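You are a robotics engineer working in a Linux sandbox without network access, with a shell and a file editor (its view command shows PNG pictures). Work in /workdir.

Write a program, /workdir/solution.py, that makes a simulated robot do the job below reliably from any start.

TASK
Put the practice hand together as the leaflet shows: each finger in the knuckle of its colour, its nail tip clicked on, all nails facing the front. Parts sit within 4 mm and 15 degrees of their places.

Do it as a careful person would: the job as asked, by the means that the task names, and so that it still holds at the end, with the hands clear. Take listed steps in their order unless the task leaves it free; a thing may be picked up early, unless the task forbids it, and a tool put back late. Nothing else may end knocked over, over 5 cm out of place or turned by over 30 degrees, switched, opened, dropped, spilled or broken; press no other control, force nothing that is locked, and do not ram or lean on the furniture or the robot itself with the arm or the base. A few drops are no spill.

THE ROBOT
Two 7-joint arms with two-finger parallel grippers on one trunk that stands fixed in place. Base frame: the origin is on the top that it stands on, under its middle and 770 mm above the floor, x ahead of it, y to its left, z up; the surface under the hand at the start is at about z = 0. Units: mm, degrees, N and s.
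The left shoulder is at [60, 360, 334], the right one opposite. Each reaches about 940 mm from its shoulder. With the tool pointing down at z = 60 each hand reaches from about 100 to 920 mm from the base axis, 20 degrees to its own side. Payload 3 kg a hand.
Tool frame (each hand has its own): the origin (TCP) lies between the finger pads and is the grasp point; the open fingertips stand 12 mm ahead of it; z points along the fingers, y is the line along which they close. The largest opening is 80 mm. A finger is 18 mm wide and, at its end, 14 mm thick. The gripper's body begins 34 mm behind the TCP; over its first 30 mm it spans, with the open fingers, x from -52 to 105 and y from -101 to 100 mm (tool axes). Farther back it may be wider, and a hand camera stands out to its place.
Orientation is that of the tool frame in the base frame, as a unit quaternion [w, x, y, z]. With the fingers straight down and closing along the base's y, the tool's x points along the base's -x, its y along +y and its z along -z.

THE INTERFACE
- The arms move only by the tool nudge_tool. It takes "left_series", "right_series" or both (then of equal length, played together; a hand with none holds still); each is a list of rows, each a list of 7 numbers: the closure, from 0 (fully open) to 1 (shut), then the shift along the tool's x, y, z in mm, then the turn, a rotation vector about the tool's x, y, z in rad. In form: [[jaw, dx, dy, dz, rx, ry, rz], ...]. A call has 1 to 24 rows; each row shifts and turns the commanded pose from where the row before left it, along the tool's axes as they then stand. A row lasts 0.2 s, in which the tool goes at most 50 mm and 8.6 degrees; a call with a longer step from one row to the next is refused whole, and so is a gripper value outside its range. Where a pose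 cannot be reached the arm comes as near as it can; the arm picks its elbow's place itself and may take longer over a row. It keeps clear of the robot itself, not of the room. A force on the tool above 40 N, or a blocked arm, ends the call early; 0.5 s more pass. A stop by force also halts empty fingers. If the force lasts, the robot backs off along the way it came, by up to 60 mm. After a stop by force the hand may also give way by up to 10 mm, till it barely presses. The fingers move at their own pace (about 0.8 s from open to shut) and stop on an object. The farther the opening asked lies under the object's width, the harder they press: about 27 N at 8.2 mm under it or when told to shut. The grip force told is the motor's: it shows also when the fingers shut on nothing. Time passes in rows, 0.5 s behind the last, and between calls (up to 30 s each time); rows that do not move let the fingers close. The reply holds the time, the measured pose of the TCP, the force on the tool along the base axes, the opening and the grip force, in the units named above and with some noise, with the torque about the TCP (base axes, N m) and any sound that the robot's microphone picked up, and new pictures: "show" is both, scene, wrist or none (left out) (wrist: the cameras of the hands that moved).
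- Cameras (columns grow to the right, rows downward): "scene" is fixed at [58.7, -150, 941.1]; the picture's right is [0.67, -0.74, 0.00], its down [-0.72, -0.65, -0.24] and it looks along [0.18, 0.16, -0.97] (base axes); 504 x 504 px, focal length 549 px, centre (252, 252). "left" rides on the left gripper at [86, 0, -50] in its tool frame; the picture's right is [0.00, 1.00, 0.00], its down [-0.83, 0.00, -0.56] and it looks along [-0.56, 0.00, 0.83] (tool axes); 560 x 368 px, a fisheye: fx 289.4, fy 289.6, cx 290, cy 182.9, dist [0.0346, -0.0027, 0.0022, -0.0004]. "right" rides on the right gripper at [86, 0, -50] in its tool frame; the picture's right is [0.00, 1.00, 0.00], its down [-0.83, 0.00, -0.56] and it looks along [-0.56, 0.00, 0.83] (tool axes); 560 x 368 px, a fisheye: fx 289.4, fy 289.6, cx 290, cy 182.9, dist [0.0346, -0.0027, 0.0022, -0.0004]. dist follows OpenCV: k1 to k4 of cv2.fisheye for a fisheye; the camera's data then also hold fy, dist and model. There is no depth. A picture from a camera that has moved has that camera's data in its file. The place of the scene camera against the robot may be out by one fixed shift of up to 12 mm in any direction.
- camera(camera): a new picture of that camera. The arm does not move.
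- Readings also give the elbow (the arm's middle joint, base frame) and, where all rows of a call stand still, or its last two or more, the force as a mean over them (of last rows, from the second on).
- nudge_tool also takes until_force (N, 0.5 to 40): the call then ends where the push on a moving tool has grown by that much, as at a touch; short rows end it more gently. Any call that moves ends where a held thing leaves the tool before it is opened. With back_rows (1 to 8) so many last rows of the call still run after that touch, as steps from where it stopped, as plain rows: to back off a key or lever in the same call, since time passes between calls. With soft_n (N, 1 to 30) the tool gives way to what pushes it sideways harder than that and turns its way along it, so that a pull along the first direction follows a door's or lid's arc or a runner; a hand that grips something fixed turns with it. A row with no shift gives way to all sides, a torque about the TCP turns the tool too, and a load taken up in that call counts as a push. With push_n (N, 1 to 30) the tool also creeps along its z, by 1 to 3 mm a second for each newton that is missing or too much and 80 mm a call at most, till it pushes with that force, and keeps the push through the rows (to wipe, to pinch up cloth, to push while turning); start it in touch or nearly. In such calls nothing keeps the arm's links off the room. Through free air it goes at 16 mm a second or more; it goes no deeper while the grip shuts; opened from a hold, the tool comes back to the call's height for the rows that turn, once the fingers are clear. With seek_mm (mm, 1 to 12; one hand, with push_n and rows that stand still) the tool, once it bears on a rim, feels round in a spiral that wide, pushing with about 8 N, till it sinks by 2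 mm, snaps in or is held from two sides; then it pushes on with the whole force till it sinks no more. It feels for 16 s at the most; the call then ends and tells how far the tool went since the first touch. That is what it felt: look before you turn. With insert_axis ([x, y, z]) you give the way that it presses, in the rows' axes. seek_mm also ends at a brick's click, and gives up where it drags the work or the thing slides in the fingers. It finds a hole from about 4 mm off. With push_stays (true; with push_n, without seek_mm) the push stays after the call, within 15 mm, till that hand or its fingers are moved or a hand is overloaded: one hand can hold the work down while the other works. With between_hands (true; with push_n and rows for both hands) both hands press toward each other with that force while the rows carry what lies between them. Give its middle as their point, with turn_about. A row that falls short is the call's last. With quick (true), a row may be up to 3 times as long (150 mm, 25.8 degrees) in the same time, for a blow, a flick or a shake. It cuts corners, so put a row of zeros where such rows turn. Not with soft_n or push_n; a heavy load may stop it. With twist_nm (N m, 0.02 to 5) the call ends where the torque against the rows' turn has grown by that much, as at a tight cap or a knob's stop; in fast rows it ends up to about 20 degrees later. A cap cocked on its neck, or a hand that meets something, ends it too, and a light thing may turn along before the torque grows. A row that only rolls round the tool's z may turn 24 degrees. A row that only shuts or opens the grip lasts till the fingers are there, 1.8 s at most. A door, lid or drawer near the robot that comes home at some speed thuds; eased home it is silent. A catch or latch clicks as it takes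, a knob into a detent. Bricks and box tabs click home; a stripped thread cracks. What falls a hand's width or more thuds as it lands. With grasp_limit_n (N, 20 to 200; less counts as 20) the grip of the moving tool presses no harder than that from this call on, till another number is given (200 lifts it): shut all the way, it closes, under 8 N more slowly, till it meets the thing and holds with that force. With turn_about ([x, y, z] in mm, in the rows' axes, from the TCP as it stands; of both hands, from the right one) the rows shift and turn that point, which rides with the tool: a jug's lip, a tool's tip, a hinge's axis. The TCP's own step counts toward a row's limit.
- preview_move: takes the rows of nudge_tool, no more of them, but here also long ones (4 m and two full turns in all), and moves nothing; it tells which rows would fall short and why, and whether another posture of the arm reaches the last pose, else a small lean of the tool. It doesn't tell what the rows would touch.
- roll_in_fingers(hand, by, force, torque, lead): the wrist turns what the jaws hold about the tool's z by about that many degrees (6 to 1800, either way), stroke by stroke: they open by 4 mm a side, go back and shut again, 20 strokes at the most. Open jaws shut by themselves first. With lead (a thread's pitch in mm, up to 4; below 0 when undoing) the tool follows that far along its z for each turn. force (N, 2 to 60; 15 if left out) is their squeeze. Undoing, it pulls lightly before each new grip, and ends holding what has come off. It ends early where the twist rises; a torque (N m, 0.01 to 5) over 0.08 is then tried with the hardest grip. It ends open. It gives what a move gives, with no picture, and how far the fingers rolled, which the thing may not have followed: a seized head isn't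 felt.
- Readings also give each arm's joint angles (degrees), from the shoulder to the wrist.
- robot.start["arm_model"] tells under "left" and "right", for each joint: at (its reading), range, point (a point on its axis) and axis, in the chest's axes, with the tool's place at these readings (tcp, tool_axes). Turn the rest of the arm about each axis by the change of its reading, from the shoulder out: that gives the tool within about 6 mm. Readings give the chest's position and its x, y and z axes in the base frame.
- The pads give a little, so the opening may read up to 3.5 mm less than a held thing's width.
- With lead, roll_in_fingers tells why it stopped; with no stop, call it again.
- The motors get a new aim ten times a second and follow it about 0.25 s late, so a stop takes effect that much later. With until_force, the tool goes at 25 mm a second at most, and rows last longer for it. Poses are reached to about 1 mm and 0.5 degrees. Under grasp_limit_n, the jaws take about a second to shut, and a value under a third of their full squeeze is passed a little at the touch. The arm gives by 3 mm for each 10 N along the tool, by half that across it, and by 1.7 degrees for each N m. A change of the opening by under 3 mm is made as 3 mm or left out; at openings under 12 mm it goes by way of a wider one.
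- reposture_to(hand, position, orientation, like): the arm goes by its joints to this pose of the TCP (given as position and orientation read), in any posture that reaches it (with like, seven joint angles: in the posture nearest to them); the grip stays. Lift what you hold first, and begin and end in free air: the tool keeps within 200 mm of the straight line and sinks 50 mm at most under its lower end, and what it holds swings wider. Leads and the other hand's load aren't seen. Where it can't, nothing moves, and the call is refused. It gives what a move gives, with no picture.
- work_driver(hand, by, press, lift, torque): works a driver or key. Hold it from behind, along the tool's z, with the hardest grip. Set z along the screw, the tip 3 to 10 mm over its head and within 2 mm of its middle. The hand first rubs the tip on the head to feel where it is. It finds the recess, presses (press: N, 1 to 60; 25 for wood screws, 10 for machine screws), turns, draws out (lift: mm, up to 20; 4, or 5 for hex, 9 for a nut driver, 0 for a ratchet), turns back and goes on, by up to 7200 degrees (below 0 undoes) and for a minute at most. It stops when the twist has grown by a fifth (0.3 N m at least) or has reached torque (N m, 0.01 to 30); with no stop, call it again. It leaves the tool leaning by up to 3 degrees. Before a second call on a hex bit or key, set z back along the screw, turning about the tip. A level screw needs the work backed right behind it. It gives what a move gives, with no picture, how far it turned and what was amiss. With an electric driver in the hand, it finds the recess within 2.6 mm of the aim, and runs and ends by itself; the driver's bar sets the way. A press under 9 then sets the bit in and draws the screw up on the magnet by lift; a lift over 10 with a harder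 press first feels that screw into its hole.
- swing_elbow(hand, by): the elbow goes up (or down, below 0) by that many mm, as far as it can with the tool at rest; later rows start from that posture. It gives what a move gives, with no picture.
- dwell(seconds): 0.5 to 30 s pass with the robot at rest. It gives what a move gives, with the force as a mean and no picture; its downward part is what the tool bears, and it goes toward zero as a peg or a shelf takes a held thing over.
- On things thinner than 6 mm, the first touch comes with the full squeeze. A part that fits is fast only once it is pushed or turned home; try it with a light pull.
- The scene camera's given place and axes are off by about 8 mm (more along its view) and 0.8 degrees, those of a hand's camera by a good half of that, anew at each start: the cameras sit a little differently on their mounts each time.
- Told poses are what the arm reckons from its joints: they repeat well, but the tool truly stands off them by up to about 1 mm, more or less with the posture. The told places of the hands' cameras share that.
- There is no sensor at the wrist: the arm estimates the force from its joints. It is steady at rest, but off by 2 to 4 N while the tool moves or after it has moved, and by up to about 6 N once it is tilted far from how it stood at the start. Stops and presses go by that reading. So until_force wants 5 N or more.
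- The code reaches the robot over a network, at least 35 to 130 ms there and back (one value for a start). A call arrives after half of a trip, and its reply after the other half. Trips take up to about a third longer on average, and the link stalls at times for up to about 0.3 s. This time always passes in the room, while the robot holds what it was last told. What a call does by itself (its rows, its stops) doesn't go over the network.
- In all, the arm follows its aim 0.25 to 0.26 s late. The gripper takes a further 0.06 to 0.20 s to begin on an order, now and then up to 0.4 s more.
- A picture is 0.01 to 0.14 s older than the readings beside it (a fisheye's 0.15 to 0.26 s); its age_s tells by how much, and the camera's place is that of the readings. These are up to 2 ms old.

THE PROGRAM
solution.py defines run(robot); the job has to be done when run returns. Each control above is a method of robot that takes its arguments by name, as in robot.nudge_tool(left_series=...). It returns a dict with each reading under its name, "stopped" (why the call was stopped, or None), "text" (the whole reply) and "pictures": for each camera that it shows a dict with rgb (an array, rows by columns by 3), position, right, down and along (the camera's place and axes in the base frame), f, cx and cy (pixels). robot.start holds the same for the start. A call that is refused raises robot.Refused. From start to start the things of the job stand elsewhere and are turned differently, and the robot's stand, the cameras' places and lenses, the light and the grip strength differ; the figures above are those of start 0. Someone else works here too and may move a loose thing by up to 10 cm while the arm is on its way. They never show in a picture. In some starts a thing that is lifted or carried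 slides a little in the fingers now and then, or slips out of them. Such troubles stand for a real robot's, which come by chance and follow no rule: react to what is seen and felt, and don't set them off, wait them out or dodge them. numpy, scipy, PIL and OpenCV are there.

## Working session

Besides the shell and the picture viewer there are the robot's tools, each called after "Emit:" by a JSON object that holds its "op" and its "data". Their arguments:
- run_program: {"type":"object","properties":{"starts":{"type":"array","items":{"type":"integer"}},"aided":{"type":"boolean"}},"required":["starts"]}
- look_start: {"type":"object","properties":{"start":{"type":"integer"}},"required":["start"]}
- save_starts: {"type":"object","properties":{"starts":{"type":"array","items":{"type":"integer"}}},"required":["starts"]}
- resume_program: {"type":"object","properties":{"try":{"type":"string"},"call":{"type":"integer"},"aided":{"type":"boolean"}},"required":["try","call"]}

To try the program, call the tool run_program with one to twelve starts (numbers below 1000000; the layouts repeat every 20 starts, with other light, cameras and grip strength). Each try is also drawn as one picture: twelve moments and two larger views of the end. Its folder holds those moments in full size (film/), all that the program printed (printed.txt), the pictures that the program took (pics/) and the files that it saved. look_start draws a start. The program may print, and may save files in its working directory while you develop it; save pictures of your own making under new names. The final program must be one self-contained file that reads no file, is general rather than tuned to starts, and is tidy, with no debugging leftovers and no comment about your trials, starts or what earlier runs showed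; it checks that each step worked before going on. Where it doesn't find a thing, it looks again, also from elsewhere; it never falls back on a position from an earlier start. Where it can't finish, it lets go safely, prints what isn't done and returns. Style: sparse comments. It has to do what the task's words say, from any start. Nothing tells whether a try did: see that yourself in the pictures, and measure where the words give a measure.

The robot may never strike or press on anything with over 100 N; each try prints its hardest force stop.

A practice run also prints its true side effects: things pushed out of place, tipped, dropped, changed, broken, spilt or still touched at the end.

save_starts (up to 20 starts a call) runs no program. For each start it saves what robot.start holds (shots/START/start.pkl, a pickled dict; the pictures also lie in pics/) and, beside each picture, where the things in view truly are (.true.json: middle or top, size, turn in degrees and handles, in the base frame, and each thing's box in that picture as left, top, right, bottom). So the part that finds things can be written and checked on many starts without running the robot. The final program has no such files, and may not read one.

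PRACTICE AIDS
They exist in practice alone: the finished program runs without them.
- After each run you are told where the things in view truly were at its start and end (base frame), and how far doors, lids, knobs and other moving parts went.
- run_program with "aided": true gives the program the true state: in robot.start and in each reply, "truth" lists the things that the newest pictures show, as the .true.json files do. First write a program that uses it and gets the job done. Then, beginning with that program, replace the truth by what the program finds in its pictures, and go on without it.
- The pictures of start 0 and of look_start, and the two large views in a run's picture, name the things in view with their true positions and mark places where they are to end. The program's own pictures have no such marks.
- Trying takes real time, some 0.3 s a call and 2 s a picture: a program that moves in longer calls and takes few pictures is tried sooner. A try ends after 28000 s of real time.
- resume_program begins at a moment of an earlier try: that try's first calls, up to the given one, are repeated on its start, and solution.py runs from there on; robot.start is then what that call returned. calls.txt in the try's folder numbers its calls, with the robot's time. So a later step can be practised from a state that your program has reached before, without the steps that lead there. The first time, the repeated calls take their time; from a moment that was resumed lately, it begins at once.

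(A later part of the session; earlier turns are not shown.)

```bash
cd /workdir; ls; ls dev | head -150 | tr '\n' ' '; wc -l src/*.py
```

```text
dev
ds
pics
runs
shots
solution.py
src
start0
v
base.py build.sh cal0.py dbg.py e1.py e13.py e16.py e17.py e19.py e2.py e20.py e21.py e22.py e23.py e24.py e25.py e26.py e27.py e28.py e29.py e3.py e30.py e31.py e32.py e4.py e5.py e6.py e7.py e8.py fit0.py lg.sh lib.py mont.py mount0.pkl replay.py show.py show2.py sol_034.py stress.py sub.py sum.py t.py t1.py t10.py t100.py t101.py t102.py t103.py t104.py t105.py t106.py t107.py t108.py t109.py t11.py t110.py t111.py t112.py t113.py t114.py t115.py t116.py t117.py t118.py t119.py t12.py t120.py t121.py t122.py t123.py t124.py t13.py t14.py t15.py t16.py t17.py t18.py t19.py t2.py t20.py t21.py t22.py t23.py t3.py t30.py t31.py t32.py t33.py t34.py t35.py t36.py t37.py t38.py t39.py t4.py t40.py t41.py t42.py t43.py t44.py t45.py t46.py t47.py t48.py t49.py t5.py t50.py t51.py t52.py t53.py t54.py t55.py t56.py t57.py t58.py t59.py t6.py t60.py t61.py t62.py t63.py t64.py t65.py t66.py t67.py t68.py t69.py t7.py t70.py t71.py t72.py t73.py t74.py t75.py t76.py t77.py t78.py t79.py t8.py t80.py t81.py t82.py t83.py t84.py t85.py t86.py t87.py t9.py t90.py t91.py    86 src/a_math.py
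  245 src/b_shapes.py
  258 src/c_vision.py
  176 src/c_zsearch.py
  220 src/d_arm.py
  198 src/e_room.py
  232 src/f_plan.py
  196 src/g_survey.py
  322 src/h_job.py
 1933 total
```

```bash
cd /workdir; cat dev/build.sh; cat dev/dbg.py; cat src/h_job.py
```

```text
#!/bin/sh
cd /workdir; cat src/*.py "$@" > solution.py


import pickle, time, traceback
np.set_printoptions(suppress=True, precision=2, linewidth=220)
FROM = None
_LOG = open('log.txt', 'w'); _SHOTS = []; _T0 = time.time(); _STATE = {'calls': 0, 'clock': 0, 'truth': {}, 'job': None}


def _overlay(v, things, centre, half=60, zoom=3):
    c = np.round(v.project(centre)).astype(int)
    M = np.array([[zoom, 0, -zoom * (c[0] - half)], [0, zoom, -zoom * (c[1] - half)]], float)
    im = cv2.warpAffine(np.ascontiguousarray(v.rgb[..., ::-1]), M, (2 * half * zoom,) * 2, flags=cv2.INTER_CUBIC)
    for t in things:
        o = v.outline(t, [x for x in _STATE['job'].things() if x.name != t.name])
        for u in o.pixels if o else []:
            x, y = np.round(M @ np.r_[u, 1]).astype(int)
            if 0 <= x < im.shape[1] and 0 <= y < im.shape[0]: im[y, x] = (255, 255, 0)
    return im[::-1, ::-1].copy()


def _pv(v): return dict(rgb=v.rgb, cells=v.cells, pose=(v.pose.p, v.pose.R), side=[a.side for a in _STATE['job'].arms if a.camera is v.camera][0],
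                        carried=[(t.name, t.pose.p, t.pose.R, getattr(t, 'opening', None)) for t in v.carried], opening=v.opening)


def _world():
    j = _STATE['job']
    return dict(things={t.name: (t.pose.p, t.pose.R) for t in (*j.bases, j.leaflet, *j.parts) if t.pose is not None},
                seated=[p.name for p in j.parts if p.seated],
                arms=[dict(cam=(a.camera.pose.p, a.camera.pose.R), q=a.q, pose=(a.pose.p, a.pose.R), aim=(a.aim.p, a.aim.R), jaw=a.jaw, wood=list(a.camera.wood), opening=a.opening, load=a.load and a.load.name,
                           hold=a.hold and (a.hold.p, a.hold.R)) for a in j.arms])


def dbg(tag, *args):
    out = []
    thing = next((a for a in args if isinstance(a, Thing)), None)
    views = next((a for a in args if isinstance(a, list) and a and isinstance(a[0], View)), None)
    for a in args:
        if isinstance(a, Thing): out.append(a.name)
        elif isinstance(a, (float, np.floating)): out.append('%.2f' % a)
        elif a is views or isinstance(a, Room): pass
        else: out.append(str(a)[:200])
    n = ''
    if views or tag == 'trouble':
        n = '#%d' % len(_SHOTS)
        _SHOTS.append(dict(tag=tag, name=thing and thing.name, views=[_pv(v) for v in views or []], world=_world()))
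        if thing:
            c = thing.pose((0, 0, 125)) if thing is _STATE['job'].hand else thing.centre
            cv2.imwrite('s%03d_%s.jpg' % (len(_SHOTS) - 1, tag), _overlay(views[-1], [thing], c, 90 if thing is _STATE['job'].hand else 75, 2 if thing is _STATE['job'].hand else 3))
    if tag == 'trouble':
        import sys
        out.append(str(sys.exc_info()[1]) + ' @ ' + ' '.join('%s:%d' % (f.name, f.lineno) for f in traceback.extract_tb(sys.exc_info()[2])))
        _STATE['troubles'] = _STATE.get('troubles', 0) + 1
    if tag == 'survey':
        j = _STATE['job']
        out += ['\n     %s %s z%.2f yaw%.0f' % (t.name, t.centre.round(1), t.pose.R[2, 2], np.degrees(np.arctan2(t.pose.R[1, 0], t.pose.R[0, 0]))) for t in j.things()]
    print('c%d t%.0f r%.0f %s%s' % (_STATE['calls'], _STATE['clock'], time.time() - _T0, tag, n), *out, file=_LOG, flush=True)
    if tag == 'trouble' and _STATE['troubles'] >= _STATE.get('strict', 5): raise SystemExit


class _Spy:
    def __init__(s, robot):
        s._r = robot; s.start = robot.start; s.Refused = robot.Refused

    def __getattr__(s, k):
        f = getattr(s._r, k)

        def call(**kw):
            o = f(**kw); _STATE['calls'] += 1; _STATE['clock'] = o.get('clock', _STATE['clock'])
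            if o.get('stopped') and 'as much as was asked' not in o['stopped'] or 'heard' in o['text'] or 'out of reach' in o['text']:
                dbg('  !' + k, o['stopped'], [l for l in o['text'].split('\n') if 'heard' in l or 'reach' in l])
            return o
        return call


_view_init = View.__init__
def _vi(self, picture, arm):
    _view_init(self, picture, arm); self.opening = arm.opening
View.__init__ = _vi


def run(robot):
    job = _STATE['job'] = RESUME(robot, *FROM) if FROM else Job(_Spy(robot))
    try:
        SETUP(job)
        job.work()
    except SystemExit:
        print('too many troubles')
    except Exception:
        print(traceback.format_exc()[-900:])
    finally:
        dbg('end')
        pickle.dump(dict(shots=_SHOTS, world=_world(), start={k: v for k, v in job.arms[0].robot.start.items() if k != 'truth'}), open('data.pkl', 'wb'))


def SETUP(job):
    pass


def RESUME(robot, name, shot):
    """Dev only: a job in the state of a shot of an earlier run."""
    import glob
    D = pickle.load(open(glob.glob('/workdir/runs/%s*' % name)[0] + '/data.pkl', 'rb'))
    now = robot.start
    spy = _Spy(robot); spy.start = D['start']
    job = _STATE['job'] = Job(spy)
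    W = D['shots'][shot]['world']
    things = {t.name: t for t in (*job.bases, job.leaflet, *job.parts)}
    for n, t in things.items():
        t.pose = Pose(*W['things'][n]) if n in W['things'] else None
        if t in job.parts: t.seated = n in W['seated']
    for a, w in zip(job.arms, W['arms']):
        a.camera.pose = Pose(*w['cam']); a.read(now); a.aim = Pose(*w['aim']) if 'aim' in w and norm(w['pose'][0] - a.pose.p) < 0.3 else a.pose
        a.camera.wood = list(w.get('wood', []))
        a.load = w['load'] and things[w['load']]; a.hold = w['hold'] and Pose(*w['hold'])
        a.jaw = w.get('jaw', 1 if a.load else 1 - a.opening / 80)
    return job


# The job.

TOUCH = 6
FINGER_PUSHES, TIP_PUSHES = [(TOUCH, 5), (12, 7), (14, 7)], [(18, 5), (26, 9)]
PECKS = [(0, 0, 0), (0, 0, 0), (0, 0, 9), (0, 0, -9), (1, 0, 0), (-1, 0, 0), (0, 1, 0), (0, -1, 0), (0, 0, 18), (0, 0, -18)]


def jaw_frame(hold):
    """A frame on a held part: at the TCP's height, with y across the jaws and z along the part."""
    across = unit(hold.R[1] * (1, 1, 0))
    return Pose(hold.inv.p * Z, np.c_[np.cross(across, Z), across, Z])


def settled(hold):
    """How a part comes to lie when the jaws shut on it: midway between them, and flat on both."""
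    frame, along = jaw_frame(hold), unit(hold.R[:, 2] * (1, 0, 1))
    return Pose(hold(frame.p) * (1, 0, 1), np.c_[np.cross(Y, along), Y, along]) @ frame.inv


class Job(Surveyor):
    def work(self):
        for arm in self.arms:
            arm.line(Pose(arm.aim.p + (-40, 0, max(0, 380 - arm.aim.p[2])), arm.aim.R))
        self.assemble()
        self.finish()

    def assemble(self):
        for _ in range(120):
            try:
                if not self.surveyed:
                    self.retreat()
                    self.survey()
                if not self.step():
                    return
            except Trouble as trouble:
                print(trouble)
                dbg('trouble', self)
                self.surveyed = False
                self.setbacks += 1
            if self.setbacks > 14:
                return

    def step(self):
        """Does the next thing to do; tells whether there was one."""
        stuck = self.setbacks % 4 == 3
        for arm in self.arms:
            if arm.load:
                go_on = self.insert if arm.hold.R[2, 2] < -0.9 else self.hand_over
                self.set_down(arm) if stuck else go_on(arm)
                return True
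        due = [f for f in self.fingers if not f.seated] or [t for t in self.tips if not t.seated]
        if not due:
            return self.inspect()
        due = sorted((part for part in due if part.pose), key=lambda part: part.is_tip and not part.standing)
        for part in due:
            pick = self.plan(part)
            if pick:
                if not (stuck and self.relocate(part)):
                    self.fetch(part, pick)
                return True
        if any(map(self.relocate, due)) or any(map(self.shove, due)):
            return True
        raise Trouble("no part that is due can be found and reached")

    def fetch(self, part, pick, snug=True):
        arm, (high, hover, _) = pick.route.arm, pick.route.poses
        dbg('fetch', part.name, arm.side, pick.cost, part.standing)
        self.take_over(pick.route)
        arm.jaws(pick.grasp.opening)
        planned, views = part.pose, [arm.look()]
        if not is_there(part, views, self.things(part)):
            raise Trouble(f"the {part.name} is not where it was")
        arm.go(hover, until_force=15)
        views.append(arm.look())
        met = self.fit_resting(part, views)
        dbg('fit', part, views, met, planned.step_to(part.pose) * (1, 1, 1, 57, 57, 57))
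        if met < self.enough(0.5):
            raise Trouble(f"the {part.name} is not as it was")
        tool = (part.pose if part.standing else spun_like(part.pose, planned)) @ pick.grasp.pose
        change = (planned @ pick.grasp.pose).inv @ tool
        if norm(change.p) < 4 and change.angle < 20:
            self.grip(arm, part, tool, snug)
            arm.load = part
            arm.go(shift(z=20) @ tool if part.standing else backed(tool, HOVER), 8, settle=0)
        arm.go(high)
        if arm.load and snug:
            self.fit_load(arm, arm.look())
        return bool(arm.load)

    def grip(self, arm, part, tool, snug=True):
        arm.go(arm.line_up(tool, (HOVER - 5, HOVER - 10)), 3, until_force=TOUCH + 2)
        arm.jaws(0)
        dbg('grip', arm.opening - 2 * part.radius, arm.pose.step_to(tool)[:3], arm.force)
        if arm.opening < 2 * part.radius - 4 or snug and arm.opening > 2 * part.radius + 2:
            raise Trouble(f"the {part.name} is not well between the jaws")
        arm.hold = settled(arm.pose.inv @ part.pose) if snug else arm.pose.inv @ part.pose

    def fit_load(self, arm, view, play=1.4):
        """Finds how the part lies in the jaws. Mostly it can only have slid along its axis and spun about it."""
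        part, known, others = arm.load, arm.hold, self.things()
        frame, sights = jaw_frame(known), [Sight(view, others, part.name)]

        def fit(spread, slides, leans, spins):
            guesses = [{part: view.pose @ known @ frame @ turn(Y, lean) @ shift(z=slide) @ turn(Z, spin) @ frame.inv}
                       for slide in slides for lean in leans for spin in spins]
            refine_best(guesses, {part: spread}, [view], others, (6, 3, 2),
                        lambda: colour_fit(part, sights) - 0.04 * (abs(spin_to(part.pose, view.pose @ known)) > 8))
            if not part.is_tip:
                pegs = part.portion(2, 4).at(spun_like(part.pose, view.pose @ known))
                part.pose = read_turn(pegs, [view], [*others, part.portion(0, 2)], range(-42, 43, 14), 0.15)
            return refine({part: spread}, [view], others, (2, 1.5)), colour_fit(part, sights), view.pose.inv @ part.pose

        spins = {0, 15, -15} if part.is_tip else {0}
        met, colours, hold = fit(leeway((play / 4, 0.3, 3), (0.3, play / 2, 10), frame), (0, -4), (0,), spins)
        if met < 0.55:
            if part.is_tip:
                spins.add(nail_spin(part.at(view.pose @ spun_like(hold, known)), sights))
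            loose = fit(leeway((2, 0.3, 3), (0.3, 5, 10), frame), (4, 0, -4, -8, -12), (0, 12, -12, 26, -26), spins)
            dbg('loose', met, colours, *loose[:2])
            if sum(loose[:2]) > met + colours + 0.08:
                met, _, hold = loose
        if abs(spin_to(hold, known)) < 8:
            hold = hold @ turn(Z, spin_to(hold, known) / 2)
        part.pose = view.pose @ hold
        dbg('load', part, [view], met, (known @ frame).step_to(hold @ frame) * (1, 1, 1, 57, 57, 57))
        if met < 0.25:
            raise Trouble(f"the {part.name} is not seen in the {arm.side} hand")
        arm.hold = hold

    def hand_over(self, giver):
        part, taker = giver.load, self.other(giver)
        plan = self.plan_handover(giver, part, giver.hold)
        if not plan:
            return self.set_down(giver)
        dbg('handover', part.name, plan.cost, plan.giving.poses[-1].p, plan.taking.poses[-1].p)
        self.take_over(plan.giving)
        giver.go(plan.giving.poses[-1])
        self.travel(plan.taking)
        taker.jaws(plan.grasp.opening)
        views = [taker.look()]
        taker.go(plan.taking.poses[1])
        views.append(taker.look())
        part.pose = giver.pose @ giver.hold
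        for view in views:
            view.carried.append(giver.gripper())
        met = self.fit_part(part, leeway(2, (1.5, 1.5, 15)), views)
        dbg('fit', part, views, met, (giver.pose @ giver.hold).step_to(part.pose) * (1, 1, 1, 57, 57, 57))
        if met < 0.3:
            raise Trouble(f"the {part.name} is not seen in the {giver.side} hand")
        giver.hold = spun_like(giver.hold, giver.pose.inv @ part.pose)
        tool = part.pose @ plan.grasp.pose
        if (plan.taking.poses[-1].inv @ tool).angle > 10:
            return taker.go(plan.taking.poses[0])
        self.grip(taker, part, tool)
        giver.load, taker.load = None, part
        giver.jaws(2 * part.radius + JAW_ROOM)
        giver.go(plan.giving.poses[0])
        self.fit_load(taker, taker.look(), play=5)

    def insert(self, arm):
        part, first = arm.load, arm.hold
        grasp = Grasp(0, arm.hold.inv, 2 * part.radius + JAW_ROOM)
        route = self.place_route(arm, part, grasp)
        if not route:
            return self.set_down(arm)
        self.take_over(route)
        views = []
        for height in (20, 7):
            seat = self.sight_seat(arm, views, self.enough(0.53))
            arm.go(seat @ shift(z=part.travel + height) @ arm.hold.inv, 2 * height, until_force=15)
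        for x, y, spin in PECKS:
            if self.push_in(arm, self.sight_seat(arm, views, self.enough(0.44)) @ shift(x, y) @ turn(Z, spin)):
                return self.let_go(arm, grasp.opening)
            if tilt(first, arm.hold) > 10:
                break
            views = []
        else:
            if not self.setbacks:
                raise Trouble(f"the {part.name} does not go in")
        arm.go(backed(arm.aim, HOVER), 12)
        self.set_down(arm)

    def sight_seat(self, arm, views, least):
        """Looks at the held part and at what receives it; tells the pose of the seat."""
        part, before = arm.load, self.hand.pose
        views.append(arm.look())
        self.fit_load(arm, views[-1])
        met = refine({self.hand: STEADY}, views[-3:], self.things(self.hand), (6, 4, 3, 2))
        dbg('base', self.hand, views[-1:], met, before.step_to(self.hand.pose) * (1, 1, 1, 57, 57, 57))
        self.follow_hand()
        if part.is_tip:
            finger = self.fingers[self.tips.index(part)].at(self.hand.pose @ knuckle(part.digit))
            near = refine({finger: WOBBLING}, views[-3:], self.things(finger), (6, 4, 3, 2))
            seat = finger.pose @ shift(z=finger.length)
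            dbg('base', finger, views[-1:], near, (self.hand.pose @ part.seat).step_to(seat) * (1, 1, 1, 57, 57, 57))
        else:
            first = 3 + 3 * self.fingers.index(part)
            socket, others = self.hand.portion(first, first + 3), [self.hand.portion(0, 3), *self.things(self.hand)]
            near = refine({socket: leeway((1, 1, 0.02), 0.02, part.seat)}, views[-3:], others, (3, 2, 1.5))
            seat = socket.pose @ part.seat
            dbg('socket', near, (self.hand.pose @ part.seat).step_to(seat)[:3])
        met = (met + near) / 2
        if met < least or met < 0.7 and not is_there(self.hand, views, self.things(self.hand)):
            raise Trouble(f"the place of the {part.name} is not where it was")
        return seat

    def push_in(self, arm, seat):
        """Lowers the held part to its seat; if it does not go home, lifts it off again."""
        def short():
            return seat.inv((arm.pose @ arm.hold).p)[2]

        part, hold, up = arm.load, arm.hold, arm.hold.R[:, 2]
        foot = hold((0, 0, 0 if part.is_tip else -ROOT_PEG))
        aim = arm.line_up(seat @ hold.inv, [part.travel + height for height in (5, 3, 1.2)], foot, up)
        for force, depth in TIP_PUSHES if part.is_tip else FINGER_PUSHES:
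            arm.line(backed(aim, -depth, up), 1.2, until_force=force)
            firm = force > TOUCH
            if firm and not part.is_tip and short() > part.travel - 3:
                arm.seek(-up)
                aim = backed(arm.aim, -short(), up)
            home = "snap" in arm.text if part.is_tip else bool(arm.stopped) and short() < 3
            if firm and not home:
                self.fit_load(arm, arm.look())
            dbg('down', short(), arm.pose.step_to(seat @ hold.inv) * (1, 1, 1, 57, 57, 57), arm.force, home, tilt(hold, arm.hold))
            if home or tilt(hold, arm.hold) > 6 or firm and short() > part.travel - 2:
                break
        home = home or -3 < short() < 1 and tilt(hold, arm.hold) < 6
        height = up @ aim.inv(arm.pose.p)
        arm.go(backed(aim, height if home else height + part.travel + 6 - short(), up), 4)
        return home

    def let_go(self, arm, opening):
        """Leaves the held part in its seat, and checks that it stays there."""
        part = arm.load
        arm.jaws(opening)
        arm.load, part.seated, self.setbacks = None, True, 0
        self.follow_hand()
        arm.go(backed(arm.aim, HOVER), 12)
        view = arm.look()
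        dbg('seated', part, [view])
        if not is_there(part, [view], self.things(part)):
            raise Trouble(f"the {part.name} is not seen in its place")
        self.rise(arm)

    def relocate(self, part):
        """Moves a part that cannot be taken as it lies into the open."""
        for pick in self.picks(part, moving_grasps(part))[:4]:
            if next(self.clearings(pick.route.arm, part, pick.grasp), None):
                if self.fetch(part, pick, snug=False):
                    self.set_down(pick.route.arm)
                return True
        return False

    def shove(self, part):
        """Pushes a lying part that cannot be gripped out of its tight spot."""
        route = not part.standing and self.plan_shove(part)
        if route:
            _, hover, start, end, above = route.poses
            dbg('shove', part.name, route.arm.side, start.p, end.p, start.R[:, 2])
            self.take_over(route)
            route.arm.jaws(0)
            route.arm.go(hover, until_force=15)
            for pose in (start, end, above):
                route.arm.go(pose, 4, until_force=TOUCH + 2)
            route.arm.jaws(32)
            part.pose = shift(*end.p - start.p) @ part.pose
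            self.find_again(route.arm, part)
        return bool(route)

    def find_again(self, arm, part):
        self.setbacks += 1
        self.rise(arm)
        self.locate_parts([part], self.look_at([part.centre], 190))

    def set_down(self, arm):
        """Puts the held part on the table, in the open."""
        part, grasp = arm.load, Grasp(0, arm.hold.inv, min(80, arm.opening + JAW_ROOM))
        routes = list(itertools.islice(self.clearings(arm, part, grasp), 8))
        if not routes:
            raise Trouble(f"there is no room to put the {part.name} down")
        route = next((route for route in routes if self.plan(part.at(route.poses[-1] @ arm.hold))), routes[0])
        dbg('set down', part.name, route.poses[-1].p)
        high, hover, tool = route.poses
        self.take_over(route)
        arm.go(hover, until_force=15)
        arm.line(backed(tool, -1), 3, until_force=TOUCH)
        arm.jaws(grasp.opening)
        arm.load, part.pose = None, arm.pose @ arm.hold
        arm.go(hover, 8, settle=0)
        arm.go(high)
        self.find_again(arm, part)

    def inspect(self):
        """Checks all seats once more; tells whether work is left."""
        routes = self.viewpoints(self.hand.pose((0, 0, 160)), 220, across=self.hand.pose.R[:, 0])
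        self.locate_parts(self.parts, self.tour(routes))
        return not all(part.seated for part in self.parts)

    def retreat(self):
        for arm in self.arms:
            if not arm.load:
                arm.jaws(max(32, min(80, arm.opening + JAW_ROOM * (arm.jaw == 1))))
            if np.abs(arm.q - REST).max() > 0.2 and arm.aim.p[2] < 350:
                arm.line(backed(arm.aim, HOVER), 12)

    def finish(self):
        try:
            self.retreat()
            for arm in self.arms:
                if arm.load:
                    self.set_down(arm)
        except Trouble as trouble:
            print(trouble)
        self.park_both()
        left = [part.name for part in self.parts if not part.seated]
        print("not in place: " + ", ".join(left) if left else "the practice hand is complete")


def run(robot):
    Job(robot).work()
```

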